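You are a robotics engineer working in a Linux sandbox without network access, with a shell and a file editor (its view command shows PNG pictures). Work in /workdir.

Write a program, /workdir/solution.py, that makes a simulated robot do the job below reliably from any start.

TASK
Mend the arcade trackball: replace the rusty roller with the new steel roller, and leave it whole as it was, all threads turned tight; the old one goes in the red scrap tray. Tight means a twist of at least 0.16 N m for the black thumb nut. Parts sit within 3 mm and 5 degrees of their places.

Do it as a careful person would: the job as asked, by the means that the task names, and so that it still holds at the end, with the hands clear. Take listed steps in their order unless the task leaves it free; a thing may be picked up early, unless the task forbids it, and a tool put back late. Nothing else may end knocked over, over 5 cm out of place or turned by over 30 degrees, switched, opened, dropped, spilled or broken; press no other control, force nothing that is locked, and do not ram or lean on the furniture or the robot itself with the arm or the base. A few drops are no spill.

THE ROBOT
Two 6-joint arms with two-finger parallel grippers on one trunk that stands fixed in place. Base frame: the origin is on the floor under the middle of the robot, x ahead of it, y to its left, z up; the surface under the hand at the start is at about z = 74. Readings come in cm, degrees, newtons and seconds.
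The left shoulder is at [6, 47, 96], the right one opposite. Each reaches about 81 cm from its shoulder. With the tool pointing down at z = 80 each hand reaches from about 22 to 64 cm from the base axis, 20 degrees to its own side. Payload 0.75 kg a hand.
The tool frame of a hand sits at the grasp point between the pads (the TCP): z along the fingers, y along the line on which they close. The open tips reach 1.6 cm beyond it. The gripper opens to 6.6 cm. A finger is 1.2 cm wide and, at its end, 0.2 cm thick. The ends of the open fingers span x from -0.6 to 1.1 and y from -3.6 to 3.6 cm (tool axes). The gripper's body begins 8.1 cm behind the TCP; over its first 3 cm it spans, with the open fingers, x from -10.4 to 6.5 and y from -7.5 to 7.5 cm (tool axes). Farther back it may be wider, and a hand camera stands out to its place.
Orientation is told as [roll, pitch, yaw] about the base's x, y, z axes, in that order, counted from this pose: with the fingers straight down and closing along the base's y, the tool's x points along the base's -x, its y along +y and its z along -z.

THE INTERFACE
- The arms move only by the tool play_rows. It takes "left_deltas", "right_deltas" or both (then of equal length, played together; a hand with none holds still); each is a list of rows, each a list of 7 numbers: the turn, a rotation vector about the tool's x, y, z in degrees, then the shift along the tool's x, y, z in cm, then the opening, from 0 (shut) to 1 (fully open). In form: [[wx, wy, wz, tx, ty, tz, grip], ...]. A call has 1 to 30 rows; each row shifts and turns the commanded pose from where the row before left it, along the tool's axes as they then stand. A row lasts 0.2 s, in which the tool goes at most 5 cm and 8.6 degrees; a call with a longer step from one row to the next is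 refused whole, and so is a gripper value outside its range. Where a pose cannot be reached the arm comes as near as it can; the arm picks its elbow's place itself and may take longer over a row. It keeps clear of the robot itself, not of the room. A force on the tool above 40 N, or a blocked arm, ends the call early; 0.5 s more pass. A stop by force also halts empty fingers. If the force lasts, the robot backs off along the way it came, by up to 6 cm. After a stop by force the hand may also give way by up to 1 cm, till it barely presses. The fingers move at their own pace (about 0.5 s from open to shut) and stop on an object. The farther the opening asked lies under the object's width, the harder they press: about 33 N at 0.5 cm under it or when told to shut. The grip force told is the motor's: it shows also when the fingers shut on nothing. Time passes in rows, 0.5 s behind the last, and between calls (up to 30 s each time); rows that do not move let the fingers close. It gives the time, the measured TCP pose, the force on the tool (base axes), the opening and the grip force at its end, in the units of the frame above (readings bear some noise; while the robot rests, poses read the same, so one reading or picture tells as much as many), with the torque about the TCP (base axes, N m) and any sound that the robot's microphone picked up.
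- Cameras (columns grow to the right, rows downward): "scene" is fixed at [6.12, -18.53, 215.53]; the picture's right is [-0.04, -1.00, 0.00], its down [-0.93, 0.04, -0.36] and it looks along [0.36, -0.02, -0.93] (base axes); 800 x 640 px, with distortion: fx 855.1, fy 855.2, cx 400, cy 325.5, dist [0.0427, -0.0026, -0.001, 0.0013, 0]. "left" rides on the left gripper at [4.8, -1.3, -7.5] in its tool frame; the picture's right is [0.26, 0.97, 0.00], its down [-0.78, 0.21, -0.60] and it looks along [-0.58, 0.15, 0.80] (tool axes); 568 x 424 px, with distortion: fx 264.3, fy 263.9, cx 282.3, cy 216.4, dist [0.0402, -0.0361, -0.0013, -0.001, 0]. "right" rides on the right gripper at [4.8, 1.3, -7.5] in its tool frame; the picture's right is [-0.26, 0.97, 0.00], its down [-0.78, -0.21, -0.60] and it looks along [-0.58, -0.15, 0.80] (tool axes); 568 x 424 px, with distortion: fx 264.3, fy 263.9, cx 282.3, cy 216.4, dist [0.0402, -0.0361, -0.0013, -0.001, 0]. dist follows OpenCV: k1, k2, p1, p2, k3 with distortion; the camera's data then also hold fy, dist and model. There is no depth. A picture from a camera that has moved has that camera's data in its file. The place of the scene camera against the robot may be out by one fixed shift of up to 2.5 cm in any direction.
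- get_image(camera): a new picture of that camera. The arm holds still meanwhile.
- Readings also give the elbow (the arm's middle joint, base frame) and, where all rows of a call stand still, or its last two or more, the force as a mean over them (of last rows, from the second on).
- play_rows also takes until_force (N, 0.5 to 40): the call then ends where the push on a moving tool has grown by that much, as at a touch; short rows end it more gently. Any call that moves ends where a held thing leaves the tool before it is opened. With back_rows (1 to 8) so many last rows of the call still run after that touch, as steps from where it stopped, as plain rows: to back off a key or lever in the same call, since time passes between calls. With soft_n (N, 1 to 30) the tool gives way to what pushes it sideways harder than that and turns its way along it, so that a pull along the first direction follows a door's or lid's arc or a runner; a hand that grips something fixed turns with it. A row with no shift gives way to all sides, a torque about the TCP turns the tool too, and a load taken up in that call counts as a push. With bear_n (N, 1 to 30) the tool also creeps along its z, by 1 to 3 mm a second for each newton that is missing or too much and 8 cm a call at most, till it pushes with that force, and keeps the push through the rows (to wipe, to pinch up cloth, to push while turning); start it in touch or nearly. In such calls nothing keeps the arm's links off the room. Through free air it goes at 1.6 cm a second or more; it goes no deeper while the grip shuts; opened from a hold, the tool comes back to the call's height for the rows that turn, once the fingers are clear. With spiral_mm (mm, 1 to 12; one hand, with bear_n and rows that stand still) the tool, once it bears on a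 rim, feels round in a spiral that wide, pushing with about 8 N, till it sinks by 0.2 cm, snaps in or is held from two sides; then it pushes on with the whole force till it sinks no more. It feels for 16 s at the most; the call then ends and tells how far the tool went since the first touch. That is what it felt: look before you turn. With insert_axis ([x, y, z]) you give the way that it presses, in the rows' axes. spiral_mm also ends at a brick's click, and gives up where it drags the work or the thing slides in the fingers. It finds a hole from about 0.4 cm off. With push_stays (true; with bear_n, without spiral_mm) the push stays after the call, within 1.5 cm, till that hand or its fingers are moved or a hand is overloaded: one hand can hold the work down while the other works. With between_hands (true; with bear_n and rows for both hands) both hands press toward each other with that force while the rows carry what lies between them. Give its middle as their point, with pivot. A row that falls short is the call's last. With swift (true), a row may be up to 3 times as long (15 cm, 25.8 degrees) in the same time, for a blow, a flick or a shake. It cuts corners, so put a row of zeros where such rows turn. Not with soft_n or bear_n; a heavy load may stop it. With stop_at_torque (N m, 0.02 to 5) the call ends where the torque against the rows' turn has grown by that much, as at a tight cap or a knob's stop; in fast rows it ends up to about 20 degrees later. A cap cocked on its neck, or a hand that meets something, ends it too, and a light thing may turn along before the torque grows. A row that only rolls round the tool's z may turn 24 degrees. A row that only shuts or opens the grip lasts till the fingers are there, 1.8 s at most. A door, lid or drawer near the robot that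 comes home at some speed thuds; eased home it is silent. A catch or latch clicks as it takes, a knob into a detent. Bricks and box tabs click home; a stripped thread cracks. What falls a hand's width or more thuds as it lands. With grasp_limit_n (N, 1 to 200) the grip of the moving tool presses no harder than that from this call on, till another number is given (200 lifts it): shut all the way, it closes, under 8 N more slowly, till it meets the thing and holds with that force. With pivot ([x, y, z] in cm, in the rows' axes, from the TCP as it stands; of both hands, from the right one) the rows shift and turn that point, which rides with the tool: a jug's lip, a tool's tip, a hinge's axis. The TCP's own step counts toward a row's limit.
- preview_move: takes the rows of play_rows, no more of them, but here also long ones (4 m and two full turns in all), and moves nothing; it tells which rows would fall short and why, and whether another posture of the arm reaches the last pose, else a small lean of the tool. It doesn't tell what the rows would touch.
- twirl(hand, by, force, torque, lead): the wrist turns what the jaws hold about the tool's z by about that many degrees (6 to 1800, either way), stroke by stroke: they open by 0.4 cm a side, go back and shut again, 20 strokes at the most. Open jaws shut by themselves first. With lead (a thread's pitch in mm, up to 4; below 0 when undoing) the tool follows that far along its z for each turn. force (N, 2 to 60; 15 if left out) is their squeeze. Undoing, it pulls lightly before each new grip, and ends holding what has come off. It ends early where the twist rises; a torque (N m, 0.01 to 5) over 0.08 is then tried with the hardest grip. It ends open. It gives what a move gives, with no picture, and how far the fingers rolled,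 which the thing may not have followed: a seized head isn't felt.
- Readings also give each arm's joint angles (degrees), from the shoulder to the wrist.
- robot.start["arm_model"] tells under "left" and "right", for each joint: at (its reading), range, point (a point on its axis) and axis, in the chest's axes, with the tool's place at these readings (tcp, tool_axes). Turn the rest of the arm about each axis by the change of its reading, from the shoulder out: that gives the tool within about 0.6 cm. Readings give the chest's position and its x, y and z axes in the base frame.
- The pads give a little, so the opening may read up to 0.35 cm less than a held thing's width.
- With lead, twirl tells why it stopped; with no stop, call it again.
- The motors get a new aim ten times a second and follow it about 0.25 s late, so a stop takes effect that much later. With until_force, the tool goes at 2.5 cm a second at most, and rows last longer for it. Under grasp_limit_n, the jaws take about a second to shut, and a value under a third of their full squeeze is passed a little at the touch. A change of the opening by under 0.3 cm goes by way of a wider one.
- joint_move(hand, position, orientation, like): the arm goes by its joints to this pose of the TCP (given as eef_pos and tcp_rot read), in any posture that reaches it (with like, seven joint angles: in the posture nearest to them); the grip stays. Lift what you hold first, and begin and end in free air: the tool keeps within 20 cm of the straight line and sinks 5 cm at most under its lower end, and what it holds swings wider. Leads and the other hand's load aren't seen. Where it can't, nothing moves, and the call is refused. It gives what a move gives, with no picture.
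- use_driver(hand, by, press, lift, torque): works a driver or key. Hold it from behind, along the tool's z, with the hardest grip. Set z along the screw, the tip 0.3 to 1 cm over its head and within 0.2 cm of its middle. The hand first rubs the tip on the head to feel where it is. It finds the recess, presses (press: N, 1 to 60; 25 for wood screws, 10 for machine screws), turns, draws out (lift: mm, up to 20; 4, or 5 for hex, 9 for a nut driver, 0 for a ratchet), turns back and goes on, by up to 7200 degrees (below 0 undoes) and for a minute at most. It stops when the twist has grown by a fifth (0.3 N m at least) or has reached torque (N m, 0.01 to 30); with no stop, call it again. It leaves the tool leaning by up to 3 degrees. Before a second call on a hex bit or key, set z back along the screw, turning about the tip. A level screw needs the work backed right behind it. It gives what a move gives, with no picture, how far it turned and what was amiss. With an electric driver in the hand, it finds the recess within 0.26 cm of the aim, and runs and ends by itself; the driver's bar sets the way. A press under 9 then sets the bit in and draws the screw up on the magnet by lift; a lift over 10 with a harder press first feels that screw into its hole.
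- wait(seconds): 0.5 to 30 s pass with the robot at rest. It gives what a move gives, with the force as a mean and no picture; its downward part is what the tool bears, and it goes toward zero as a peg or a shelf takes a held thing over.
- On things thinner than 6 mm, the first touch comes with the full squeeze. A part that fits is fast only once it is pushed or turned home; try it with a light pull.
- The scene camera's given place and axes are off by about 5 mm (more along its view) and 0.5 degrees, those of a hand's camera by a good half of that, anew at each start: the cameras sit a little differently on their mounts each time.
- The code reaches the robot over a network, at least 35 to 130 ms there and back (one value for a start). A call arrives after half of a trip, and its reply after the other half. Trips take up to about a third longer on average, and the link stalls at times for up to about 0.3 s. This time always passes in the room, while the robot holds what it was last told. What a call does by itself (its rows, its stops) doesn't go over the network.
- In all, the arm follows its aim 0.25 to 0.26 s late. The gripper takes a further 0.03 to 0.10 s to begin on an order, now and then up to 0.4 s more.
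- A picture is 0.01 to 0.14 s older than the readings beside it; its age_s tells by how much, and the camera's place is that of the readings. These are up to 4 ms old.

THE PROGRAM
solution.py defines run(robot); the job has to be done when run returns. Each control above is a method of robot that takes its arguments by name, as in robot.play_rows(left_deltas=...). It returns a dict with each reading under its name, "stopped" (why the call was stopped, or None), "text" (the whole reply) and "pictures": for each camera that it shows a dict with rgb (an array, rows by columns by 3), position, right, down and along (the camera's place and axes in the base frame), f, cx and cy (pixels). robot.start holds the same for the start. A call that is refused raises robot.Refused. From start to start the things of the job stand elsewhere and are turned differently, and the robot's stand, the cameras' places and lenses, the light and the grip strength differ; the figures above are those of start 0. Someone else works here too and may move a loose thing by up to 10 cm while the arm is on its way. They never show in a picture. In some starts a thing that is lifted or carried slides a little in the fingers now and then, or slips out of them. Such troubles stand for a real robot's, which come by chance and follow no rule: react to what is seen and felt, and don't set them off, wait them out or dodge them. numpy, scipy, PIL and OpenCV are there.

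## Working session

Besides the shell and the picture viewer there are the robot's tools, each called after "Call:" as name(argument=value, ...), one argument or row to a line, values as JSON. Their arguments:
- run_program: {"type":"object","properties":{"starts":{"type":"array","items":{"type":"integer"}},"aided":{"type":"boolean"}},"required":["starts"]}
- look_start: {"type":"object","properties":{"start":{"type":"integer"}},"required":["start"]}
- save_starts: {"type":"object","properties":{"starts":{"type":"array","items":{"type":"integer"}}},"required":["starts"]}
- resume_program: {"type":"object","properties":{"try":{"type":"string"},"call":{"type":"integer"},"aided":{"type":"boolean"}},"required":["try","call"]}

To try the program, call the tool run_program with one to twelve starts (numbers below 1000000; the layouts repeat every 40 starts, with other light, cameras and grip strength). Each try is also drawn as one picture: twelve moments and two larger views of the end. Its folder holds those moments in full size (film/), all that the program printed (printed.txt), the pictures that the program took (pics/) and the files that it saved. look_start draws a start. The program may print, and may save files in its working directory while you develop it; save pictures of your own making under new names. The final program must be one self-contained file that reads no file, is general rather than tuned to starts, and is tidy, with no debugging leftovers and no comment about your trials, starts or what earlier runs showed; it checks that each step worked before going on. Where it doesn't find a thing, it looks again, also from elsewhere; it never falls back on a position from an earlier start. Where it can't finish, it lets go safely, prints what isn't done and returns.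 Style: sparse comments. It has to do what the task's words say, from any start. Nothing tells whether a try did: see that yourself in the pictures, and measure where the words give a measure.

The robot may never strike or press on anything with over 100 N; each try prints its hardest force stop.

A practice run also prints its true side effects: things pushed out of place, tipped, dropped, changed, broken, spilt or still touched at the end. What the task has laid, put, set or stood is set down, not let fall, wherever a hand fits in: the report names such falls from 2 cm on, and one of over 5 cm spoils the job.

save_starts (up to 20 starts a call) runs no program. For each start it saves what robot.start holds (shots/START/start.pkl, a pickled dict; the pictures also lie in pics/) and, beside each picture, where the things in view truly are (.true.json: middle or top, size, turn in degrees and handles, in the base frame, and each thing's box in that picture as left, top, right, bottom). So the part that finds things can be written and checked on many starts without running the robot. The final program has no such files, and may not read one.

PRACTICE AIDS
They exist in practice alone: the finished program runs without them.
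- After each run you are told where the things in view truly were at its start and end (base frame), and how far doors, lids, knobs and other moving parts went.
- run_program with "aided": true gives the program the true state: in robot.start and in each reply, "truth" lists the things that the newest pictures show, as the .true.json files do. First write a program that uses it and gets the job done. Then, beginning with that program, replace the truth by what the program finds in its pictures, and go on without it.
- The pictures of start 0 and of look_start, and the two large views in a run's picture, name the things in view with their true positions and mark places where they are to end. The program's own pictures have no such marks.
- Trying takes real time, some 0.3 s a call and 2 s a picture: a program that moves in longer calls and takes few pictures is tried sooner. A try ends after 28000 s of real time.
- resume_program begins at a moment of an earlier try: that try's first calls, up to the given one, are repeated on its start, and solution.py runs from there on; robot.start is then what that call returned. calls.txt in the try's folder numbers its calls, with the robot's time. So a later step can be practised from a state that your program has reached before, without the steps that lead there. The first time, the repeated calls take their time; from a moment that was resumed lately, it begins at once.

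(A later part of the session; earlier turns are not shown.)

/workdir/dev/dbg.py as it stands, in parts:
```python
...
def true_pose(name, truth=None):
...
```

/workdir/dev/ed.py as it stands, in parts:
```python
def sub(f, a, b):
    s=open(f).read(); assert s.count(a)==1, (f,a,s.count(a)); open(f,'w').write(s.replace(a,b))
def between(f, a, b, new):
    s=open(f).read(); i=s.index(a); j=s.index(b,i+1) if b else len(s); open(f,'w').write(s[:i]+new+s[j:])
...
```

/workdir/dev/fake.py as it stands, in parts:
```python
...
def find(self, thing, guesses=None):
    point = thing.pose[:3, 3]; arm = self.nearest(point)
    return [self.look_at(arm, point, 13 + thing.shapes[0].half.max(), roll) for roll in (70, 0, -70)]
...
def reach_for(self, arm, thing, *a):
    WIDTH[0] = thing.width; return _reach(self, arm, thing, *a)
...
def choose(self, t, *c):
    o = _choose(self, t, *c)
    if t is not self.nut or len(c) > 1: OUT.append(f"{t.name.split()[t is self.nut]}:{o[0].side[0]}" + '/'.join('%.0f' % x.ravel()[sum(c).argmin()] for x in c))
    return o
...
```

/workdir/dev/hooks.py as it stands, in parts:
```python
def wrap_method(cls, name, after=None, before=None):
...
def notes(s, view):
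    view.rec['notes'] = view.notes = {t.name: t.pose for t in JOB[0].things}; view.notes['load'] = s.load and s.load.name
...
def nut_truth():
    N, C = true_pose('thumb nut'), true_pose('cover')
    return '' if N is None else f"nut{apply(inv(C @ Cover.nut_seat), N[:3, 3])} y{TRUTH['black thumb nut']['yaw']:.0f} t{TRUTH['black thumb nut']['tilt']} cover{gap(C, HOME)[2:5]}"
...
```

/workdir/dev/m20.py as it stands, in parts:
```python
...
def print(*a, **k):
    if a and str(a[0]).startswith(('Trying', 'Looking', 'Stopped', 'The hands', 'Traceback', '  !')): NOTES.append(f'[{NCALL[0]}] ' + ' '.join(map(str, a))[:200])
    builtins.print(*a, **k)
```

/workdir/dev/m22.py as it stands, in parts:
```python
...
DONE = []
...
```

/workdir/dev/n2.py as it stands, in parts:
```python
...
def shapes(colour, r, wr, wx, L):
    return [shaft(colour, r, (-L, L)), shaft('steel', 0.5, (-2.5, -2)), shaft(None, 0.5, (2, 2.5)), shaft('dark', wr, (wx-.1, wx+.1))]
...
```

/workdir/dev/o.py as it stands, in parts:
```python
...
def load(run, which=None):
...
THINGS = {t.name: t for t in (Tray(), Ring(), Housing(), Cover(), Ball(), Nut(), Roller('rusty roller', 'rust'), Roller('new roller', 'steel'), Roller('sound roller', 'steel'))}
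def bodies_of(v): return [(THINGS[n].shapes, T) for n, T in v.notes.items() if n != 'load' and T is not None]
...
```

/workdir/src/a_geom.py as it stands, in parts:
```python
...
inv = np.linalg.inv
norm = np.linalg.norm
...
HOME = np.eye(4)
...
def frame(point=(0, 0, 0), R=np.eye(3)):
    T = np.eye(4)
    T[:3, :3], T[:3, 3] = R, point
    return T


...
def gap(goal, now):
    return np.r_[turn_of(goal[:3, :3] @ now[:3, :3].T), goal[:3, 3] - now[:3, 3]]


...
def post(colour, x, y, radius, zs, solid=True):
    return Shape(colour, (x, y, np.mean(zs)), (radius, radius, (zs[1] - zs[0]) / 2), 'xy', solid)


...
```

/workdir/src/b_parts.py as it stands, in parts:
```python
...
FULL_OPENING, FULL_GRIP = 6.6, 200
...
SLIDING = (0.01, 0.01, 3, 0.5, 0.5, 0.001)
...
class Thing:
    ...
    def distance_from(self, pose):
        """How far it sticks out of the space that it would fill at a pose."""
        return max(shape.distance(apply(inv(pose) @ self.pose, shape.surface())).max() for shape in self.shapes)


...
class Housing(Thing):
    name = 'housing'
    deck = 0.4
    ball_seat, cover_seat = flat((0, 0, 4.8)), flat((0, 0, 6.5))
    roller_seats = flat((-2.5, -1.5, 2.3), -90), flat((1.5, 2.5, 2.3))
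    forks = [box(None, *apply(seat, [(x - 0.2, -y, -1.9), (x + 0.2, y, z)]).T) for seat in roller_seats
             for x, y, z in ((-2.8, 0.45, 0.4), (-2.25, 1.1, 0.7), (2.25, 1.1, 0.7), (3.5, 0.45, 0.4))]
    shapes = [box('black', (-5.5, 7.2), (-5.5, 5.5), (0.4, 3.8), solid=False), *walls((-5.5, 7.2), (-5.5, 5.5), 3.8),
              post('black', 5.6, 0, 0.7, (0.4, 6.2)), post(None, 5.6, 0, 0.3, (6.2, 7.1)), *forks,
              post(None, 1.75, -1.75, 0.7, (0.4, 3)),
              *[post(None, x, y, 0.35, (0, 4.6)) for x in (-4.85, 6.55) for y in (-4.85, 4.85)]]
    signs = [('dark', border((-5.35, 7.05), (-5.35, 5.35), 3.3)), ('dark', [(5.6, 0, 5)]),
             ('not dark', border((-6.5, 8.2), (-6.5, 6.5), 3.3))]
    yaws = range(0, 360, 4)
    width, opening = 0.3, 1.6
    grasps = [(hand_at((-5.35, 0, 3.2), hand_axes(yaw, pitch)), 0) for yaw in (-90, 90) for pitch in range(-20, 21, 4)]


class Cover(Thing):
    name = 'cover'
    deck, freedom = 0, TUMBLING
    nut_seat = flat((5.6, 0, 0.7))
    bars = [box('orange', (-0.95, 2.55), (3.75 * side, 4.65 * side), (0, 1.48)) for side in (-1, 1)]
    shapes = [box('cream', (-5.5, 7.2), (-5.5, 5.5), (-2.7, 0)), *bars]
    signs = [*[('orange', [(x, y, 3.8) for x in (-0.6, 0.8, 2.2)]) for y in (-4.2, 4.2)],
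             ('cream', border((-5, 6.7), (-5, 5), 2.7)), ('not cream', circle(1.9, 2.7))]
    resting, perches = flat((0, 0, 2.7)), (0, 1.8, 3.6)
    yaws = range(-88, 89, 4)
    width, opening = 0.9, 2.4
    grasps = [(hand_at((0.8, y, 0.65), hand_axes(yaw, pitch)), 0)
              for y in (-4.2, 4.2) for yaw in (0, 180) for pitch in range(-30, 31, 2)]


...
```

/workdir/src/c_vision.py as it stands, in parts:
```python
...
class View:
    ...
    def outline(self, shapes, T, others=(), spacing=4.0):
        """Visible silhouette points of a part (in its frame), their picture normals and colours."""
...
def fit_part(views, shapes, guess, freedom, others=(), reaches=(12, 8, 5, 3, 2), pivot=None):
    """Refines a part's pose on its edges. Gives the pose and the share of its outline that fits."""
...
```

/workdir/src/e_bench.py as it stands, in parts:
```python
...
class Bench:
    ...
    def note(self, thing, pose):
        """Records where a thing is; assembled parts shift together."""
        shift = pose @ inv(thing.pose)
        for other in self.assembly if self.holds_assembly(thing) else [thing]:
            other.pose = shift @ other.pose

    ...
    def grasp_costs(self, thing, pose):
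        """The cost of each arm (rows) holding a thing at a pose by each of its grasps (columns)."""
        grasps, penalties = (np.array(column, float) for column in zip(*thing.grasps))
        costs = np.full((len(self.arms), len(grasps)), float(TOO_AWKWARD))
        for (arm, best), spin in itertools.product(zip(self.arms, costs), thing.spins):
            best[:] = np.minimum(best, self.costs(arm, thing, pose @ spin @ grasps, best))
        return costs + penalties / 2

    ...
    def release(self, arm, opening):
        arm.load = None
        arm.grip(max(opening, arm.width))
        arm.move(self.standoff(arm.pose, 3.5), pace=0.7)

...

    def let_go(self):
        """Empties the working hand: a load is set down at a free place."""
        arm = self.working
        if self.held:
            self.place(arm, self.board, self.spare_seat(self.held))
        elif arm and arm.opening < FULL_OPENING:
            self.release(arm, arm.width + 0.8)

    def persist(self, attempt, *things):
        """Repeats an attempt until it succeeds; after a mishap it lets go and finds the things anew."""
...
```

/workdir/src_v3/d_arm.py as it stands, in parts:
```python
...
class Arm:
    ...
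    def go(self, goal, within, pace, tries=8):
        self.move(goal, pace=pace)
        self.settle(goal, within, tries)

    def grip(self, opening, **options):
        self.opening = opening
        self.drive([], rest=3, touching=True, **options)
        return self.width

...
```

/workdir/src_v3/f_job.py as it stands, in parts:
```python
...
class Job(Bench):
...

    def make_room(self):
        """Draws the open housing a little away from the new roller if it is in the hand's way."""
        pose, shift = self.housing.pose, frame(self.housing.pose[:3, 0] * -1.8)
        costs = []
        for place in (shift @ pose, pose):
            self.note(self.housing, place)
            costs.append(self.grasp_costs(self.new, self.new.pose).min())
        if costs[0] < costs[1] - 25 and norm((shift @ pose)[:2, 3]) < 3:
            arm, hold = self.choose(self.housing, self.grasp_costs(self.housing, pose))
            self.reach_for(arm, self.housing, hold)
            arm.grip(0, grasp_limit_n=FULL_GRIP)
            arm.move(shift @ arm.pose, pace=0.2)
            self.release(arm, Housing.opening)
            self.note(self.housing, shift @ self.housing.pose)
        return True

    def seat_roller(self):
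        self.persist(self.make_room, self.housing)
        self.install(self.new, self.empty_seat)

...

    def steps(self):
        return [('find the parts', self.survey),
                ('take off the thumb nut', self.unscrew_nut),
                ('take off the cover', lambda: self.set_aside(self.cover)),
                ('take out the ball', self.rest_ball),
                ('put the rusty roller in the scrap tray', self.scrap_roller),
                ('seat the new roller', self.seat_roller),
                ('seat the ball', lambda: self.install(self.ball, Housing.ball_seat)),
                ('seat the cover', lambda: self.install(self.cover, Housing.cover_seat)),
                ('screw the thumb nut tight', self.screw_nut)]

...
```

```bash
cd /workdir && cat dev/m20.py dev/hooks.py dev/mk.py dev/ed.py; cat dev/m22.py; cat dev/drop.py
```

```text
import time, traceback, zlib
_run = run
_steps = Job.steps
T0 = time.time()
def snapshot(job, k):
    d = dict(poses={t.name: t.pose for t in job.things + [job.board]}, bare=np.packbits(job.chart.bare), job={n: getattr(job, n) for n in ('turns', 'empty_seat', 'scene_camera')},
             arms={a.side: {n: v for n, v in vars(a).items() if n not in ('robot', 'reply', 'load')} for a in job.arms},
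             assembly=[t.name for t in job.assembly], working=job.working and job.working.side, truth=dict(TRUTH), n=NCALL[0], k=k)
    open(f'state_{k}_{NCALL[0]}.bin', 'wb').write(zlib.compress(pickle.dumps(d)))
def steps(job):
    def timed(k, f):
        f(); P('t %.0f sim %.0f' % (time.time() - T0, job.right.reply['time'])); snapshot(job, k + 1)
    return [(n, lambda k=k, f=f: timed(k, f)) for k, (n, f) in enumerate(_steps(job))][STEPS]
STEPS = slice(None)
Job.steps = steps
def run(robot):
    robot = Spy(robot)
    try: _run(robot)
    except Exception: print(traceback.format_exc()[-900:])
    dump(JOB[0].arms)
    print(' ' * 1500); print(*[n for n in NOTES if 'was dropped' not in n], sep='\n'); verdict()
    print('calls', NCALL[0], 'pics', len(LOG), 'real %.0f cpu %.0f' % (time.time() - T0, time.process_time()), 'sim', JOB[0].right.reply['time'])
NOTES = []
import builtins
def print(*a, **k):
    if a and str(a[0]).startswith(('Trying', 'Looking', 'Stopped', 'The hands', 'Traceback', '  !')): NOTES.append(f'[{NCALL[0]}] ' + ' '.join(map(str, a))[:200])
    builtins.print(*a, **k)

def wrap_method(cls, name, after=None, before=None):
    f = getattr(cls, name)
    def g(self, *a, **k):
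        old = TAG[0]
        if before: before(self, *a, **k)
        try: out = f(self, *a, **k)
        finally: TAG[0] = old
        if after: after(self, out, *a, **k)
        return out
    setattr(cls, name, g)
def err(thing, pose=None):
    T = true_pose(thing.name)
    if T is None: return ''
    P = thing.pose if pose is None else pose
    d = (P - T)[:3, 3]
    ang = '' if thing.name in ('ball', 'thumb nut', 'ball rest') else ' y%.0f' % wrap(heading(P[:3, 0]) - heading(T[:3, 0]))
    tilt = np.degrees(np.arcsin(P[2, 0])) if 'roller' in thing.name else np.degrees(np.arccos(min(P[2, 2], 1)))
    return f"err{d}{ang} t{tilt:.0f}/{TRUTH[NAMES[thing.name]]['tilt'] if thing.name in NAMES else ''}"
SHARES = []
_fit = fit_part
def fit_part(*a, **k):
    out = _fit(*a, **k); SHARES.append(round(out[1], 2)); return out
def shares():
    s = ' '.join('%.2f' % x for x in SHARES); SHARES.clear(); return s
def tag(t):
    TAG[0] = t; SHARES.clear()
def P(*a): print(NCALL[0], *a)
def felt(arm): return f"w{arm.width} F{arm.reply[arm.side + '_contact_force']} tz{arm.reply[arm.side + '_wrist_torque'][2]}"
JOB = []
wrap_method(Bench, '__init__', lambda s, o, *a: JOB.append(s))
def notes(s, view):
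    view.rec['notes'] = view.notes = {t.name: t.pose for t in JOB[0].things}; view.notes['load'] = s.load and s.load.name
wrap_method(Arm, 'look', notes)
wrap_method(Bench, 'scene', lambda s, v, *a: (v.rec.update(T=v.T), notes(s.right, v)))
wrap_method(Arm, 'fit_to_edges', lambda s, o, v, *a: len(v) > 3 and P('cal', s.side, '%.2f' % o))
wrap_method(Bench, 'inspect', lambda s, o, t, g: P('  inspect', t.name, shares(), o and (t.pose[:3, 3], err(t))), lambda s, t, g: tag('inspect ' + t.name))
wrap_method(Bench, 'track', lambda s, o, t, v: P('    track', t.name, shares(), err(t)), lambda s, t, v: SHARES.clear())
wrap_method(Bench, 'check_hold', lambda s, o, a, v: P('    hold', a.load.name, shares()[:4], gap(a.hold, HOLD[0]), err(a.load)), lambda s, a, v: (SHARES.clear(), HOLD.__setitem__(0, a.hold)))
HOLD = [None]
wrap_method(Bench, 'choose', lambda s, o, t, *c: (t is not s.nut or len(c) > 1) and P('  choose', t.name, o[0].side, ['%.0f' % x.ravel()[sum(c).argmin()] for x in c], ['%.0f' % x.min() for x in c]))
wrap_method(Bench, 'reach_for', None, lambda s, a, t, *r: tag('reach ' + t.name))
wrap_method(Bench, 'pick', lambda s, o, a, t, h: P('  picked', t.name, felt(a), 'lean %.0f roll %.0f' % (norm(a.attitude(a.pose)[0]), a.attitude(a.pose)[1])))
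wrap_method(Bench, 'hover', None, lambda s, a, *r: tag('hover ' + a.load.name))
wrap_method(Bench, 'release', None, lambda s, a, *r: a.load and P('  release', a.load.name, felt(a), a.load.pose[:3, 3]))
STROKES = []
def sw(s, o, *a, **k):
    if k.get('touching', True): STROKES.append('%d' % round(100 * s.arm.torque) + ('(%.2f %.2f %.2f F%.0f)' % (*((s.arm.pose @ s.arm.hold) - s.nut.pose)[:3, 3], s.arm.reply[s.arm.side + '_contact_force'][2]) if len(a) > 1 else ''))
wrap_method(Swivel, 'to', sw)
def nut_truth():
    N, C = true_pose('thumb nut'), true_pose('cover')
    return '' if N is None else f"nut{apply(inv(C @ Cover.nut_seat), N[:3, 3])} y{TRUTH['black thumb nut']['yaw']:.0f} t{TRUTH['black thumb nut']['tilt']} cover{gap(C, HOME)[2:5]}"
def strokes(s, a, *r):
    if STROKES: P('  twist', *STROKES, 'turns %.2f' % s.turns, 'Fz', a.reply[a.side + '_contact_force'][2], nut_truth()); STROKES.clear()
wrap_method(Job, 'release', None, strokes)
FITS = []
wrap_method(Bench, 'fit', lambda s, o, t, v, *a: FITS.append((apply(inv(o[0]) @ v[0].hand, PINCH)[2], o[1], v[0].hand[2, 3], s.working.reply[s.working.side + '_contact_force'][2])))
wrap_method(Job, 'comes_free', lambda s, o, a: P('  pull', o, 'gap %.2f->%.2f share %.2f %.2f z %.2f->%.2f F %.0f->%.0f' % tuple(np.transpose(FITS[-2:]).ravel()), nut_truth()), strokes)
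def verdict():
    H = true_pose('housing')
    if H is None: return
    J = JOB[0]
    print('END housing', gap(H, HOME)[2:5], *[f"{n} {gap(true_pose(n), H @ s)[2 if n in ('cover', 'new roller') else 3:]}" for n, s in (('new roller', Housing.roller_seats[0]), ('ball', Housing.ball_seat), ('cover', Housing.cover_seat), ('thumb nut', Housing.cover_seat @ Cover.nut_seat))])
import sys, glob, pickle, base64
main = sys.argv[1]
s = ''.join(open(f).read() for f in sorted(glob.glob('src/[a-z]_*.py'))) + open('dev/dbg.py').read() + open('dev/t1.py').read() + open('dev/hooks.py').read()
if len(sys.argv) > 2:
    L = pickle.load(open(sorted(glob.glob(f'runs/{sys.argv[2]}*/log.pkl'), key=len)[0], 'rb'))
    st = dict(arms=L['arms'], model=L['start']['arm_model'], extra=L.get('extra'))
    s += f"\nimport base64\nSTATE = pickle.loads(base64.b64decode({base64.b64encode(pickle.dumps(st))!r}))\n"
    s += '''
def resume(robot):
    robot.start.setdefault('arm_model', STATE['model'])
    arms = Arm(robot, 'right'), Arm(robot, 'left')
    for a in arms:
        for k, v in STATE['arms'][a.side].items(): setattr(a, k, v)
        a.opening = 0 if robot.start[a.side + '_grasp_force'] > 3 else a.width
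    return arms
'''
open('solution.py', 'w').write(s + open(f'dev/{main}.py').read())
def sub(f, a, b):
    s=open(f).read(); assert s.count(a)==1, (f,a,s.count(a)); open(f,'w').write(s.replace(a,b))
def between(f, a, b, new):
    s=open(f).read(); i=s.index(a); j=s.index(b,i+1) if b else len(s); open(f,'w').write(s[:i]+new+s[j:])
A,B,C,D,E,F=['/workdir/src/'+n+'.py' for n in 'a_geom b_parts c_vision d_arm e_bench f_job'.split()]

import time, traceback, zlib
_run = run
_steps = Job.steps
T0 = time.time()
def snapshot(job, k):
    d = dict(poses={t.name: t.pose for t in job.things + [job.board]}, bare=np.packbits(job.chart.bare), job={n: getattr(job, n) for n in ('turns', 'empty_seat', 'scene_camera')},
             arms={a.side: {n: v for n, v in vars(a).items() if n not in ('robot', 'reply', 'load')} for a in job.arms},
             assembly=[t.name for t in job.assembly], working=job.working and job.working.side, truth=dict(TRUTH), n=NCALL[0], k=k)
    open(f'state_{k}_{NCALL[0]}.bin', 'wb').write(zlib.compress(pickle.dumps(d)))
def steps(job):
    def timed(k, f):
        f(); P('t %.0f sim %.0f' % (time.time() - T0, job.right.reply['time'])); snapshot(job, k + 1)
    return [(n, lambda k=k, f=f: timed(k, f)) for k, (n, f) in enumerate(_steps(job))][STEPS]
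STEPS = slice(None)
Job.steps = steps
def run(robot):
    robot = Spy(robot)
    try: _run(robot)
    except Exception: print(traceback.format_exc()[-900:])
    dump(JOB[0].arms)
    print(' ' * 1500); print(*[n for n in NOTES if 'was dropped' not in n], sep='\n'); verdict()
    print('calls', NCALL[0], 'pics', len(LOG), 'real %.0f cpu %.0f' % (time.time() - T0, time.process_time()), 'sim', JOB[0].right.reply['time'])
NOTES = []
import builtins
def print(*a, **k):
    if a and str(a[0]).startswith(('Trying', 'Looking', 'Stopped', 'The hands', 'Traceback', '  !')): NOTES.append(f'[{NCALL[0]}] ' + ' '.join(map(str, a))[:200])
    builtins.print(*a, **k)

import resource
DROP = dict(armed=None, done=set(), rng=None, rows=0)
def key(): return (JOB[0].held.name, len([n for n in DONE]))
DONE = []
def arm_drop(job, arm, *a):
    if DROP['rng'] is None: DROP['rng'] = np.random.default_rng(int(abs(job.right.errors[3]) * 1000) + SALT)
    k = key()
    if k not in DROP['done'] and DROP['rng'].random() < CHANCE.get(k[0], 0):
        DROP['armed'] = 'early' if DROP['rng'].random() < EARLY else 'late'
    DROP['done'].add(k)
wrap_method(Bench, 'hover', None, arm_drop)
_drive = Arm.drive
def drive(self, path, *a, **k):
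    if not (DROP['armed'] and self.load and len(path) > 3):
        return _drive(self, path, *a, **k)
    when, DROP['armed'] = DROP['armed'], None
    i = int(DROP['rng'].integers(0, 3) if when == 'early' else DROP['rng'].integers(3, len(path)))
    thing, self.load = self.load, None
    play, tail, grip = self.robot.r.play_rows, len(path[i:i + 2]) + 1, min((self.width + .6) / 6.6, 1)
    if i > 26: _drive(self, path[:i - 8]); path = path[i - 8:]; i = 8
    def dropping(**k):
        for row in k[self.side + '_deltas'][-tail:]: row[6] = grip
        self.robot.n += 1
        return play(**k)
    self.robot.play_rows = dropping
    _drive(self, path[:i + 2])
    del self.robot.play_rows
    _drive(self, [], rest=3)
    thing.pose = self.pose @ self.hold
    print('  ! DROP', when, thing.name, thing.pose[:3, 3])
    snapshot(JOB[0], len(DONE) + 10)
    raise Mishap(f'the {thing.name} was dropped')
Arm.drive = drive
_snap = snapshot
def snapshot(job, k):
    if k < 10: DONE.append(k); P('rss', resource.getrusage(0).ru_maxrss // 1000)
    _snap(job, k)
SALT, EARLY = 2, 0.6
CHANCE = {'thumb nut': .5, 'cover': .7, 'ball': 1, 'rusty roller': 1, 'new roller': 1}

import resource
DROP = dict(armed=None, done=set(), rng=None, rows=0)
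def key(): return (JOB[0].held.name, len([n for n in DONE]))
DONE = []
def arm_drop(job, arm, *a):
    if DROP['rng'] is None: DROP['rng'] = np.random.default_rng(int(abs(job.right.errors[3]) * 1000) + SALT)
    k = key()
    if k not in DROP['done'] and DROP['rng'].random() < CHANCE.get(k[0], 0):
        DROP['armed'] = 'early' if DROP['rng'].random() < EARLY else 'late'
    DROP['done'].add(k)
wrap_method(Bench, 'hover', None, arm_drop)
_drive = Arm.drive
def drive(self, path, *a, **k):
    if not (DROP['armed'] and self.load and len(path) > 3):
        return _drive(self, path, *a, **k)
    when, DROP['armed'] = DROP['armed'], None
    i = int(DROP['rng'].integers(0, 3) if when == 'early' else DROP['rng'].integers(3, len(path)))
    thing, self.load = self.load, None
    play, tail, grip = self.robot.r.play_rows, len(path[i:i + 2]) + 1, min((self.width + .6) / 6.6, 1)
    if i > 26: _drive(self, path[:i - 8]); path = path[i - 8:]; i = 8
    def dropping(**k):
        for row in k[self.side + '_deltas'][-tail:]: row[6] = grip
        self.robot.n += 1
        return play(**k)
    self.robot.play_rows = dropping
    _drive(self, path[:i + 2])
    del self.robot.play_rows
    _drive(self, [], rest=3)
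    thing.pose = self.pose @ self.hold
    print('  ! DROP', when, thing.name, thing.pose[:3, 3])
    snapshot(JOB[0], len(DONE) + 10)
    raise Mishap(f'the {thing.name} was dropped')
Arm.drive = drive
_snap = snapshot
def snapshot(job, k):
    if k < 10: DONE.append(k); P('rss', resource.getrusage(0).ru_maxrss // 1000)
    _snap(job, k)
```

```bash
cd /workdir && ls runs/044_start121 | head -30; ls runs/044_start121/film; ls runs | tail -12; tail -30 runs/044_start121/printed.txt | cut -c1-260
```

```text
calls.txt
film
film.png
log.pkl
pics
printed.txt
solution.py
state_1_87.bin
state_2_442.bin
state_3_493.bin
state_4_595.bin
state_5_730.bin
state_6_793.bin
state_7_861.bin
state_8_924.bin
state_9_1372.bin
00_0s.png
01_39s.png
02_91s.png
03_202s.png
04_318s.png
05_486s.png
06_669s.png
07_823s.png
08_1015s.png
09_1390s.png
10_1711s.png
11_2092s.png
042_start9
043_start10
043_start8
043_start9
044_start121
044_start123
044_start124
044_start126
044_start127
044_start131
044_start132
044_start134
997     track cover 0.81 0.82 err[ 0.01  0.05 -0.01] y-0 t0/0
1033   twist 0 1 7 2 1 8 turns 4.53 Fz -4.8 nut[-0.03  0.01  0.49] y56 t1 cover[-5.    0.05 -0.53]
1038     track cover 0.88 0.12 err[ 0.03  0.02 -0.01] y0 t0/0
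1048     track cover 0.80 0.80 err[ 0.03 -0.02 -0.01] y0 t0/0
1083   twist 6 3 4 3 6 0 turns 3.52 Fz -7.8 nut[-0.02  0.08  0.49] y45 t2 cover[-7.    0.16 -0.7 ]
1088     track cover 0.95 0.95 err[-0.05 -0.04 -0.01] y0 t0/0
1093     track cover 0.82 0.83 err[-0.04 -0.04 -0.01] y0 t0/0
1138   twist 6 4 5 4 5 7 turns 2.47 Fz -5.3 nut[-0.1  -0.05  0.29] y21 t1 cover[-8.    0.36 -0.88]
1143     track cover 0.93 0.93 err[-0.03 -0.08 -0.01] y-0 t0/0
1154     track cover 0.86 0.87 err[-0.   -0.04 -0.01] y-1 t0/0
1191   twist 6 1 4 0 2 6 turns 1.42 Fz -5.0 nut[-0.08  0.09  0.19] y2 t1 cover[-11.     0.47  -1.14]
1196     track cover 0.95 0.96 err[-0.02 -0.02 -0.01] y-0 t0/0
1202     track cover 0.87 0.87 err[ 0.04 -0.   -0.01] y-1 t0/0
1249   twist 3 5 4 5 5 5 turns 0.34 Fz -5.3 nut[-0.06  0.08  0.19] y-31 t3 cover[-12.     0.37  -1.32]
1254     track cover 0.93 0.94 err[-0.05 -0.04 -0.01] y0 t0/0
1260     track cover 0.94 0.94 err[-0.03 -0.02 -0.01] y0 t0/0
1298   twist 22 22 16 3 15 3 turns -0.75 Fz 4.5 nut[-0.02  0.05 -0.01] y-102 t0 cover[-14.     0.78  -1.49]
1303     track cover 0.95 0.95 err[ 0.02 -0.03 -0.01] y0 t0/0
1309     track cover 0.90 0.89 err[-0.02 -0.06 -0.01] y0 t0/0
1328   twist 25 29 29 30 40 28 41 39 42 36 turns -0.75 Fz 4.3 nut[ 0.   -0.05 -0.01] y-110 t0 cover[-14.     0.78  -1.49]
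1333     track cover 0.98 0.96 err[-0.04 -0.08 -0.01] y-0 t0/0
1345     track cover 0.92 0.92 err[-0.01 -0.05 -0.01] y-0 t0/0
1361   twist 28 32 43 turns -0.75 Fz 0.8 nut[-0.12  0.1  -0.01] y-113 t0 cover[-15.     0.78  -1.58]
1372   inspect cover 0.85 0.85 0.85 0.85 0.31 0.07 (array([ 0.75, -1.56,  6.5 ]), 'err[-0.03  0.02 -0.01] y0 t0/0')
1372 t 2088 sim 2087
Done: screw the thumb nut tight
                                                                                                                                                                                                                                                                    

END housing [-14.     0.68  -1.59] new roller [-0.   -0.01  0.14 -0.  ] ball [ 0.02  0.09 -0.  ] cover [-1.    0.1   0.01  0.01] thumb nut [-0.01  0.05  0.  ]
calls 1373 pics 166 real 2091 cpu 63 sim 2092.0
```

View /workdir/runs/044_start121/film.png

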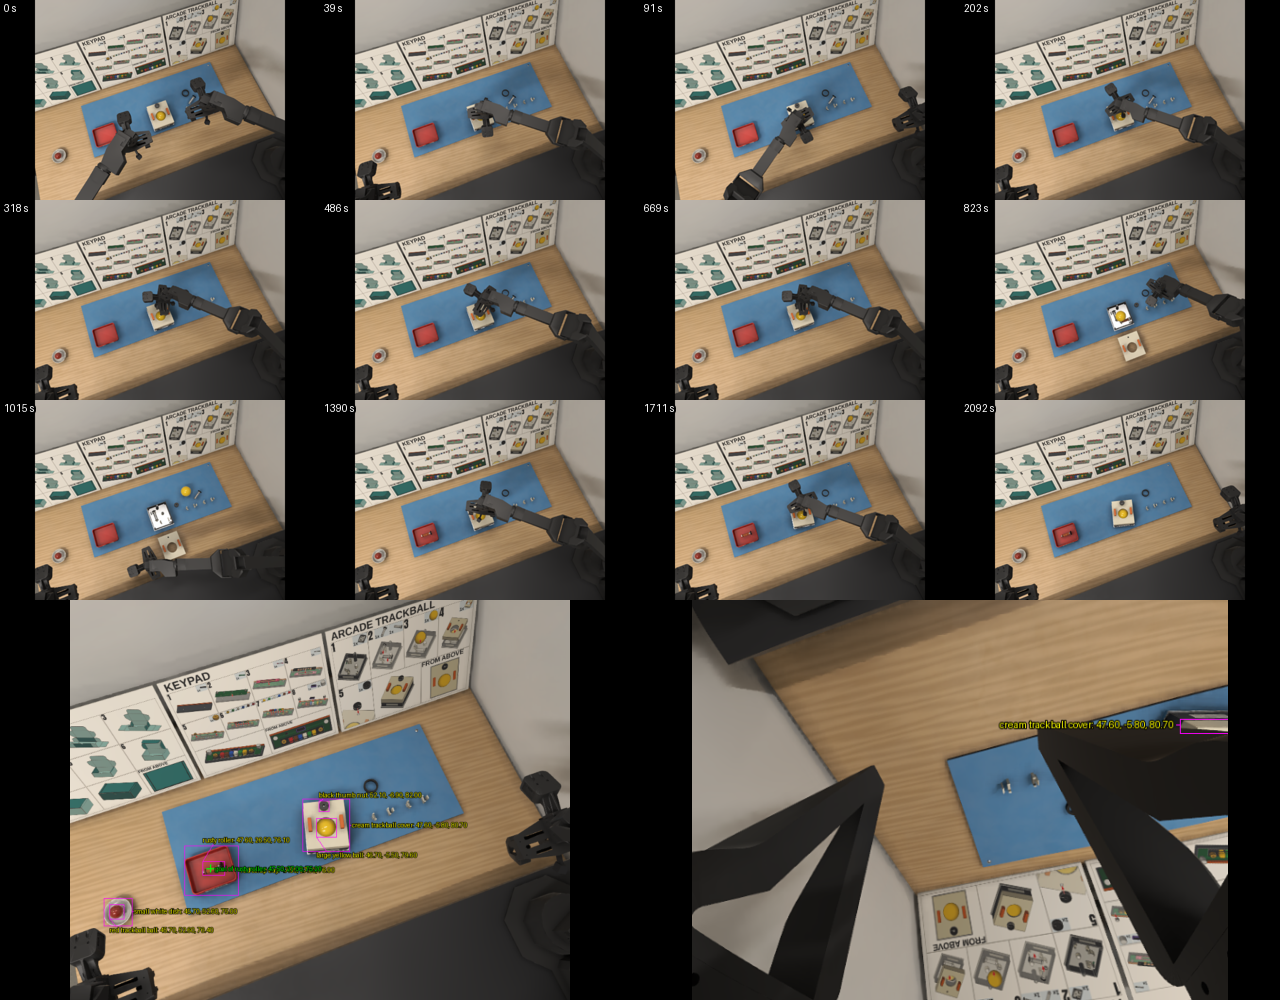

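```bash
cd /workdir && cat dev/o.py dev/dbg.py dev/stat.py; cat dev/fake.py
```

```text
import glob, pickle, sys, time
for _f in sorted(glob.glob('/workdir/src/[a-z]_*.py')): exec(compile(open(_f).read(), _f, 'exec'))
np.set_printoptions(precision=2, suppress=True, linewidth=200)
def load(run, which=None):
    L = pickle.load(open(sorted(glob.glob(f'/workdir/runs/{run}*/log.pkl'), key=len)[0], 'rb'))
    views = []
    for i, d in enumerate(L['views']):
        if which is not None and not (which(i, d) if callable(which) else i in which): continue
        v = View(dict(d['lens'], rgb=cv2.imdecode(d['png'], 1)))
        v.T, v.q, v.width, v.truth, v.n, v.tag, v.i, v.notes = d['T'], d['q'], d['width'], d['truth'], d['n'], d['tag'], i, d.get('notes')
        v.run = run; v.blind = cv2.imdecode(d['blind'], 0); v.hand = d.get('hand'); v.side = d.get('side')
        views.append(v)
    load.L = L
    return views
def ortho(v, origin, u, w, ur, wr, s=60, T=np.eye(4), grid=True):
    """picture of the plane origin + a*u + b*w; a to the right, b up"""
    a, b = np.meshgrid(np.arange(ur[0], ur[1], 1 / s), np.arange(wr[1], wr[0], -1 / s))
    px = v.project(apply(T, np.array(origin, float) + a[..., None] * u + b[..., None] * w)).astype(np.float32)
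    im = cv2.remap(v.rgb, px, None, cv2.INTER_CUBIC)
    im = (255 * (im / 255) ** .6).astype(np.uint8)[..., ::-1].copy()
    if grid:
        for k in range(int(np.ceil(ur[0])), int(ur[1]) + 1):
            for m in range(int(np.ceil(wr[0])), int(wr[1]) + 1):
                cv2.drawMarker(im, (int((k - ur[0]) * s), int((wr[1] - m) * s)), (0, 255, 0), 0, 5)
            cv2.putText(im, str(k), (int((k - ur[0]) * s) - 5, 12), 0, .4, (255, 0, 255))
        for m in range(int(np.ceil(wr[0])), int(wr[1]) + 1): cv2.putText(im, str(m), (2, int((wr[1] - m) * s) + 4), 0, .4, (255, 0, 255))
    return im
def tile(ims, cols, name='m'):
    h, w = max(i.shape[0] for i in ims), max(i.shape[1] for i in ims)
    out = np.zeros(((len(ims) + cols - 1) // cols * h, cols * w, 3), np.uint8)
    for k, i in enumerate(ims): out[k // cols * h:k // cols * h + i.shape[0], k % cols * w:k % cols * w + i.shape[1]] = i
    cv2.imwrite(f'/workdir/pics/{name}.png', out)
def big(v, s=1.5, gamma=.7):
    im = cv2.resize((255 * (v.rgb / 255) ** gamma).astype(np.uint8)[..., ::-1], None, fx=s, fy=s, interpolation=cv2.INTER_CUBIC)
    cv2.putText(im, f'{getattr(v, "i", "")} n{getattr(v, "n", "")} {getattr(v, "tag", "")}', (3, 14), 0, .5, (255, 0, 255))
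    return im
def dots(im, px, s, col=(0, 255, 0), r=1):
    for p in np.clip(np.reshape(px, (-1, 2)), -999, 9999): cv2.circle(im, tuple((((p + .5) * s - .5) * 8).astype(int).tolist()), int(r * 8), col, -1, cv2.LINE_AA, 3)
    return im
def tri(*obs):
    A, b = np.zeros((3, 3)), np.zeros(3)
    for v, px in obs:
        o = v.T[:3, 3]; d = unit(v.at_height(px, -50) - o); M = np.eye(3) - np.outer(d, d); A += M; b += M @ o
    return np.linalg.solve(A, b)
exec('NAMES =' + open('/workdir/dev/dbg.py').read().split('NAMES =')[1].split('_place =')[0])
def crop(v, p, half=70, s=2.5, px=(), gamma=.8):
    im = big(v, s, gamma)
    for q, col in px: dots(im, q, s, col)
    c = np.clip(v.project(p), half, np.array(v.rgb.shape[1::-1]) - half)
    x, y = ((c - half) * s).astype(int); im = im[y:y + int(2 * half * s), x:x + int(2 * half * s)].copy()
    cv2.putText(im, f'{getattr(v, "run", "")} {v.i}', (3, 14), 0, .5, (255, 0, 255))
    return im

THINGS = {t.name: t for t in (Tray(), Ring(), Housing(), Cover(), Ball(), Nut(), Roller('rusty roller', 'rust'), Roller('new roller', 'steel'), Roller('sound roller', 'steel'))}
def bodies_of(v): return [(THINGS[n].shapes, T) for n, T in v.notes.items() if n != 'load' and T is not None]
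def overlay(v, name, T=None, s=1.5, reach=3, im=None):
    th = THINGS[name]; T = v.notes[name] if T is None else T
    im = big(v, s) if im is None else im
    dots(im, v.project(apply(T, v.outline(th.shapes, T, bodies_of(v))[0])), s, (0, 0, 255), 1.3)
    return dots(im, v.edges(th.shapes, T, reach, bodies_of(v))[1], s, (0, 255, 0), 1.1)
import json
def shot(n, cam='scene'):
    s = pickle.load(open(f'/workdir/shots/{n}/start.pkl', 'rb'))
    v = View(s['pictures'][cam]); v.i = n; v.run = cam
    v.truth = {t['name']: t for f in glob.glob(f'/workdir/shots/{n}/pics/*true.json') for t in json.load(open(f))['things'] if 'centre' in t}
    b = v.truth['blue work board']['centre']; v.origin = np.array([b[0] - 7.5, b[1], 74.8])
    return v


# ---- dev only
import pickle
np.set_printoptions(precision=2, suppress=True, linewidth=200)
LOG = []
TAG = ['']
TRUTH = {}
def note_truth(r):
    for t in r.get('truth') or []:
        if 'centre' in t: TRUTH[t['name']] = t
class Spy:
    def __init__(self, robot):
        self.r = robot; self.start = robot.start; self.Refused = robot.Refused; self.n = 0; note_truth(robot.start)
    def __getattr__(self, name):
        def call(**k):
            out = getattr(self.r, name)(**k); self.n += 1; note_truth(out); NCALL[0] = self.n
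            odd = [l for l in out['text'].split('\n') if not l.startswith(('time', 'left_', 'right_', 'chest', 'taken', 'head')) and 'joints allow' not in l and 'stops so far' not in l]
            if odd: print('  !', self.n, odd)
            return out
        return call
NCALL = [0]
_vinit = View.__init__
def _init(self, picture):
    _vinit(self, picture)
    self.rec = dict(tag=TAG[0], n=NCALL[0], lens={k: x for k, x in picture.items() if k != 'rgb'}, png=cv2.imencode('.png', self.rgb)[1], T=self.T, q=None, width=None, blind=cv2.imencode('.png', self.blind)[1], truth=dict(TRUTH))
    LOG.append(self.rec)
View.__init__ = _init
def dump(arms=(), extra=None):
    pickle.dump(dict(views=LOG, extra=extra, arms={a.side: dict(base=a.base, errors=a.errors, mount=a.mount) for a in arms}, start={k: v for k, v in arms[0].robot.start.items() if k != 'pictures'}), open('log.pkl', 'wb'))

def tr(*names):
    return ' | '.join(f"{' '.join(n.split()[::len(n.split())-1 or 1])} {t['centre']} y{t['yaw']} t{t['tilt']}" for n, t in TRUTH.items() if any(k in n for k in names))

NAMES = {'scrap tray': 'red scrap tray', 'housing': 'arcade trackball housing', 'cover': 'cream trackball cover', 'ball': 'large yellow ball', 'thumb nut': 'black thumb nut', 'rusty roller': 'rusty roller', 'new roller': 'new steel roller'}
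def true_pose(name, truth=None):
    truth = TRUTH if truth is None else truth
    if name == 'ball rest': return flat((9, -18.4, 0))
    if NAMES.get(name) not in truth or 'blue work board' not in truth: return None
    b = truth['blue work board']['centre']; O = np.array([b[0] - 7.5, b[1], 74.8])
    t = truth[NAMES[name]]; c = t['centre'] - O
    if 'roller' in name:
        tilt = 0 if c[2] > 1.4 else 5.2
        return flat(c, t['yaw']) @ frame(R=turn(Y * -tilt)) @ frame(X * -.3)
    if name == 'scrap tray': return flat(c * [1, 1, 0], t['yaw'] + 90)
    if name == 'housing': return flat(c * [1, 1, 0], t['yaw'] + 90) @ frame(X * -.85)
    if name == 'cover': return flat(c, t['yaw'] + 90) @ frame((-.85, 0, .61))
    return flat(c)
_place = Arm.place_camera
def _pc(self, view):
    view.side, view.hand = self.side, self.pose_of(view.q)
    _place(self, view)
    view.rec.update(T=view.T, q=view.q, width=view.width, side=view.side, hand=view.hand, blind=cv2.imencode('.png', view.blind)[1])
    return view
Arm.place_camera = _pc
import re, sys, glob, collections, numpy as np
S = collections.defaultdict(list)
for f in sum([glob.glob(f'/workdir/runs/{r}_*/printed.txt') for r in sys.argv[1:]], []):
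    for l in open(f):
        m = re.match(r'(\d+) +(track|inspect) ([a-z ]+) ((?:\d\.\d\d )+)(.*)', l)
        if m:
            e = re.search(r'err\[(.*?)\]', l)
            S[m.group(2), m.group(3)].append((max(map(float, m.group(4).split())), np.linalg.norm(list(map(float, e.group(1).split()))) if e else np.nan, f.split('/')[3].replace('_start', '/') + '@' + m.group(1)))
for k, v in sorted(S.items()):
    v.sort(); e = sorted([x for x in v if x[1] == x[1]], key=lambda x: -x[1])
    print(*k, len(v), 'low', *['%.2f(%s)' % (x[0], x[2]) for x in v[:3]], 'med %.2f' % v[len(v) // 2][0], '| err', *['%.2f(%s)' % x[1:] for x in e[:2]])
"""kinematic stand-in: checks planning only. usage: fake.py start..."""
exec(open('/workdir/dev/o.py').read())
import json, types
BARE = np.load('/workdir/pics/bare_032_start8.npy') | np.load('/workdir/pics/bare_032_start37.npy')
OUT = []; STAT = {}
def drive(self, path, rest=1, touching=False, **o):
    if not np.all(np.abs(np.diff([self.goal, *path], axis=0)) < 30): raise Stuck('no smooth way')
    for q in path:
        m = min((q - self.limits[:, 0]).min(), (self.limits[:, 1] - q).min())
        if m < STAT['limit'][0]: STAT["limit"] = (int(m), int(np.argmin(np.minimum(q - self.limits[:, 0], self.limits[:, 1] - q))), STAT['step'])
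        STAT['rows'] += 1
    if path: self.q = self.goal = self.aim = path[-1]
    self.support = 0; self.torque = 0.5 if JOB.turns < .3 and STAT['step'] == 8 else 0
    self.width = self.opening if self.opening > 0 else WIDTH[0]
    self.check_load()
Arm.drive = drive
Arm.look = lambda self: types.SimpleNamespace(outline=lambda *a: ([],))
Bench.track = lambda *a: True
Bench.check_hold = lambda *a: None
def find(self, thing, guesses=None):
    point = thing.pose[:3, 3]; arm = self.nearest(point)
    return [self.look_at(arm, point, 13 + thing.shapes[0].half.max(), roll) for roll in (70, 0, -70)]
Bench.find = find
WIDTH = [0]
_reach = Bench.reach_for
def reach_for(self, arm, thing, *a):
    WIDTH[0] = thing.width; return _reach(self, arm, thing, *a)
Bench.reach_for = reach_for
_choose = Bench.choose
def choose(self, t, *c):
    o = _choose(self, t, *c)
    if t is not self.nut or len(c) > 1: OUT.append(f"{t.name.split()[t is self.nut]}:{o[0].side[0]}" + '/'.join('%.0f' % x.ravel()[sum(c).argmin()] for x in c))
    return o
Bench.choose = choose
_spot = Bench.free_spot
def free_spot(self, *a, **k):
    o = _spot(self, *a, **k); OUT.append('@%.0f,%.0f' % tuple(o[:2, 3])); return o
Bench.free_spot = free_spot
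def comes_free(self, arm):
    if STAT['step'] == 1:
        self.unmount(self.nut); arm.load = self.nut; return True
    return False
Job.comes_free = comes_free
Bench.fit = lambda s, t, v, g, f: (g, 1)
def colour_at(views, colour, points): return np.array([points[:, 0].mean() < 0], float)
def setup(n, seed=0):
    global JOB
    start = pickle.load(open(f'/workdir/shots/{n}/start.pkl', 'rb'))
    truth = {t['name']: t for f in glob.glob(f'/workdir/shots/{n}/pics/*true.json') for t in json.load(open(f))['things'] if 'centre' in t}
    JOB = J = Job(types.SimpleNamespace(start=start))
    b = truth['blue work board']['centre']; rng = np.random.default_rng(seed * 100 + n)
    for a in J.arms: a.base = frame(-np.array([b[0] - 7.5, b[1], 74.8])); a.errors = rng.normal(size=18) * ERROR_SPREAD * np.r_[[.4] * 3, [.8] * 3, [.3] * 12] * (seed > 0)
    J.housing.pose = HOME; J.mount(J.ball, J.housing, Housing.ball_seat); J.mount(J.cover, J.housing, Housing.cover_seat); J.mount(J.nut, J.cover, Cover.nut_seat)
    J.board.pose = flat((7.5, 0, 0)); J.tray.pose = flat((1.5, 31, 0)); J.ring.pose = flat((9, -18.5, 0)); J.new.pose = true_pose('new roller', truth)
    J.chart = Chart(J.ground); J.chart.mark(BARE.ravel())
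    for t in (J.housing, J.tray, J.ring, J.new):
        if t.pose is not None: J.chart.add_thing(t)
    OUT.clear(); STAT.update(limit=(99,), rows=0, step=0)
    return J
if __name__ == '__main__':
    seed = int(sys.argv[1])
    for n in map(int, sys.argv[2:]):
        J = setup(n, seed); t0 = time.time()
        if J.new.pose is None: print(n, 'roller hidden'); continue
        p = '(%.0f,%.0f,%.1f,y%.0f)' % (*J.new.pose[:3, 3], heading(J.new.pose[:3, 0]))
        try:
            for a in J.arms: J.park(a)
            J.find(J.new)
            for STAT['step'], (name, f) in list(enumerate(J.steps()))[1:]: f()
            J.clear_hands()
        except Stuck as e: OUT.append('STUCK ' + str(e))
        print(n, p, *OUT, STAT['limit'], STAT['rows'], flush=True)
```

```bash
cd /workdir && cat > /tmp/p.py <<'E'
exec(open('/workdir/dev/o.py').read())
import os, collections
R = collections.defaultdict(list)
ims=[]
for run in sorted(glob.glob('runs/044_*'))+sorted(glob.glob('runs/038_*')):
    run=os.path.basename(run)
    if not os.path.exists(f'runs/{run}/log.pkl'): continue
    vs = load(run, lambda i,d: d['tag'].startswith('hover') and d.get('notes') and d['notes']['load'] in ('new roller','ball','cover') and norm(d['notes'][d['notes']['load']][:2,3])<6)
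    for v in vs:
        H=THINGS['housing']; T=v.notes['housing']; Tt=true_pose('housing', v.truth)
        row=[]
        for name,col,r in (('.7','black',.7),('.62','black',.62),('.55','black',.55),('none',None,.7)):
            H.shapes[5]=post(col,5.6,0,r,(0.4,6.2))
            n=len(v.outline(H.shapes,T,bodies_of(v))[0])
            if n<=40: row.append((np.nan,np.nan)); continue
            P,s=max([fit_part([v],H.shapes,T,SLIDING,bodies_of(v),re) for re in ((14,8,5,3,2),(4,3,2))],key=lambda f:f[1])
            R[name,v.notes['load']].append((s,norm((P-Tt)[:2,3])))
            row.append((s,n))
        if row[0][0]<.62: print(run,v.i,v.notes['load'],np.round(row,2).tolist())
for k,x in sorted(R.items()): x=np.array(x); print(k,len(x),np.sort(x[:,0])[:4],np.median(x[:,0]).round(2),'err',np.sort(x[:,1])[-3:],np.mean(x[:,1]).round(3))
E
python3 /tmp/p.py
```

```text
044_start124 108 new roller [[0.61, 133.0], [0.59, 132.0], [0.57, 132.0], [1.0, 61.0]]
044_start124 109 new roller [[0.43, 111.0], [0.43, 109.0], [0.45, 108.0], [1.0, 43.0]]
038_start22 83 new roller [[0.59, 172.0], [0.54, 171.0], [0.55, 171.0], [0.69, 134.0]]
038_start22 84 new roller [[0.55, 162.0], [0.52, 160.0], [0.51, 160.0], [0.64, 129.0]]
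('.55', 'ball') 28 [0.84 0.85 0.85 0.88] 0.94 err [0.07 0.1  0.1 ] 0.036
('.55', 'new roller') 30 [0.45 0.51 0.55 0.57] 0.83 err [0.08 0.09 0.23] 0.046
('.62', 'ball') 28 [0.83 0.85 0.85 0.87] 0.94 err [0.07 0.1  0.1 ] 0.036
('.62', 'new roller') 30 [0.43 0.52 0.54 0.59] 0.81 err [0.09 0.09 0.14] 0.043
('.7', 'ball') 28 [0.92 0.92 0.92 0.93] 0.97 err [0.07 0.1  0.1 ] 0.036
('.7', 'new roller') 30 [0.43 0.55 0.59 0.61] 0.83 err [0.06 0.09 0.09] 0.039
('none', 'ball') 28 [0.94 0.94 0.95 0.95] 0.99 err [0.07 0.1  0.1 ] 0.036
('none', 'new roller') 30 [0.64 0.69 0.81 0.94] 0.99 err [0.06 0.09 0.09] 0.04
```

```bash
cd /workdir && cp -r src src_v4 && cat > /tmp/e.py <<'E'
exec(open('/workdir/dev/ed.py').read())
sub(B, "post('black', 5.6, 0, 0.7, (0.4, 6.2))", "post(None, 5.6, 0, 0.7, (0.4, 6.2))")
sub(B, "    yaws = range(0, 360, 4)\n    width, opening = 0.3", "    yaws = range(-88, 89, 4)\n    width, opening = 0.3")
sub(E, "    def let_go(self):", '''    def slide(self, part, goal):
        """Drags the whole assembly over the board by one of its parts."""
        arm, hold = self.choose(part, self.grasp_costs(part, part.pose))
        self.reach_for(arm, part, hold)
        arm.grip(0, grasp_limit_n=FULL_GRIP)
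        arm.go(goal @ inv(part.pose) @ arm.pose, 0.06, pace=0.2, tries=4)
        self.note(part, goal)
        self.release(arm, part.opening)

    def let_go(self):''')
between(F, "    def make_room(self):", "    def seat_roller", '''    def make_room(self):
        """Draws the open housing a little away from the new roller if it is in the hand's way."""
        back, costs = self.housing.pose @ frame(X * -1.8), []
        for pose in (back, self.housing.pose):
            self.note(self.housing, pose)
            costs.append(self.grasp_costs(self.new, self.new.pose).min())
        if costs[0] < costs[1] - 25 and norm(back[:2, 3]) < 3:
            self.slide(self.housing, back)
        return True

''')
sub(F, "    def steps(self):", '''    def square_up(self):
        """Slides the trackball, which creeps as the nut is turned, back to where it stood."""
        self.find(self.cover)
        in_place = self.housing.distance_from(HOME) < 0.2
        if not in_place:
            self.slide(self.cover, HOME @ Housing.cover_seat)
        return in_place

    def steps(self):''')
sub(F, "('screw the thumb nut tight', self.screw_nut)]", "('screw the thumb nut tight', self.screw_nut),\n                ('slide the trackball back to its place', lambda: self.persist(self.square_up))]")
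sub('/workdir/dev/hooks.py', "STROKES = []", "wrap_method(Bench, 'slide', lambda s, o, t, g: P('  slid', t.name, 'housing now', gap(true_pose('housing'), HOME)[2:5] if true_pose('housing') is not None else '', nut_truth()))\nSTROKES = []")
for f in ('/workdir/dev/m22.py', '/workdir/dev/drop.py'):
    sub(f, "len(DONE) + 10", "len(DONE) + 20"); sub(f, "if k < 10:", "if k < 20:")
E
python3 /tmp/e.py && OMP_NUM_THREADS=1 python3 dev/fake.py 1 15 16 17 18 19 20 21 24 && python3 dev/mk.py m20
```

```text
15 (-11,3,0.1,y37) @5,-11 @9,-30 cover:r1/0 ball:r4/4 @-17,8 rusty:r1/6 rusty:l4/3 new:r10/1 ball:r4/4 cover:r0/1 nut:r22/20 (7, 1, 4) 2799
16 (4,-10,0.9,y37) @-3,-11 @9,-30 cover:r1/0 ball:r0/0 @-11,4 rusty:r1/7 rusty:l4/3 new:r3/12 ball:r0/0 cover:r0/1 nut:r15/15 (10, 1, 8) 2952
17 (11,-15,0.9,y110) @4,-11 @9,-30 cover:r1/0 @12,-11 new:r4/14 ball:r4/4 @-12,5 rusty:r7/1 rusty:l4/3 new:r16/2 ball:r4/4 cover:r0/1 nut:r20/20 (8, 1, 3) 2972
18 (-7,-15,0.7,y177) @6,-11 @9,-30 cover:r1/0 ball:r0/0 @-11,8 rusty:r1/6 rusty:l4/3 new:r6/12 ball:r0/0 cover:r0/1 nut:r9/9 (10, 1, 4) 2883
19 (-3,-22,0.9,y-153) @4,-11 @9,-30 cover:r1/0 ball:r9/4 @-11,4 rusty:r1/7 rusty:l4/3 new:r0/7 ball:r4/9 cover:r0/1 nut:r23/21 (9, 1, 4) 2918
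20 (7,-17,1.3,y136) @2,-11 @9,-30 cover:r1/0 @-2,-35 new:r4/4 ball:r4/4 @-11,4 rusty:r1/7 rusty:l4/3 new:r7/1 ball:r4/4 cover:r0/1 nut:r19/18 (8, 1, 4) 2971
21 (8,-12,0.9,y-18) @0,-11 @9,-30 cover:r1/0 @8,-11 new:r3/3 ball:r4/4 @-11,4 rusty:r7/1 rusty:l4/3 new:r9/1 ball:r4/4 cover:r0/1 nut:r20/20 (8, 1, 3) 2980
24 (-3,-11,0.9,y0) @6,-11 @9,-30 cover:r1/0 ball:r0/0 @-15,14 rusty:r1/6 rusty:l4/3 new:r9/1 ball:r0/0 cover:r0/1 nut:r8/8 (7, 1, 4) 2925
```

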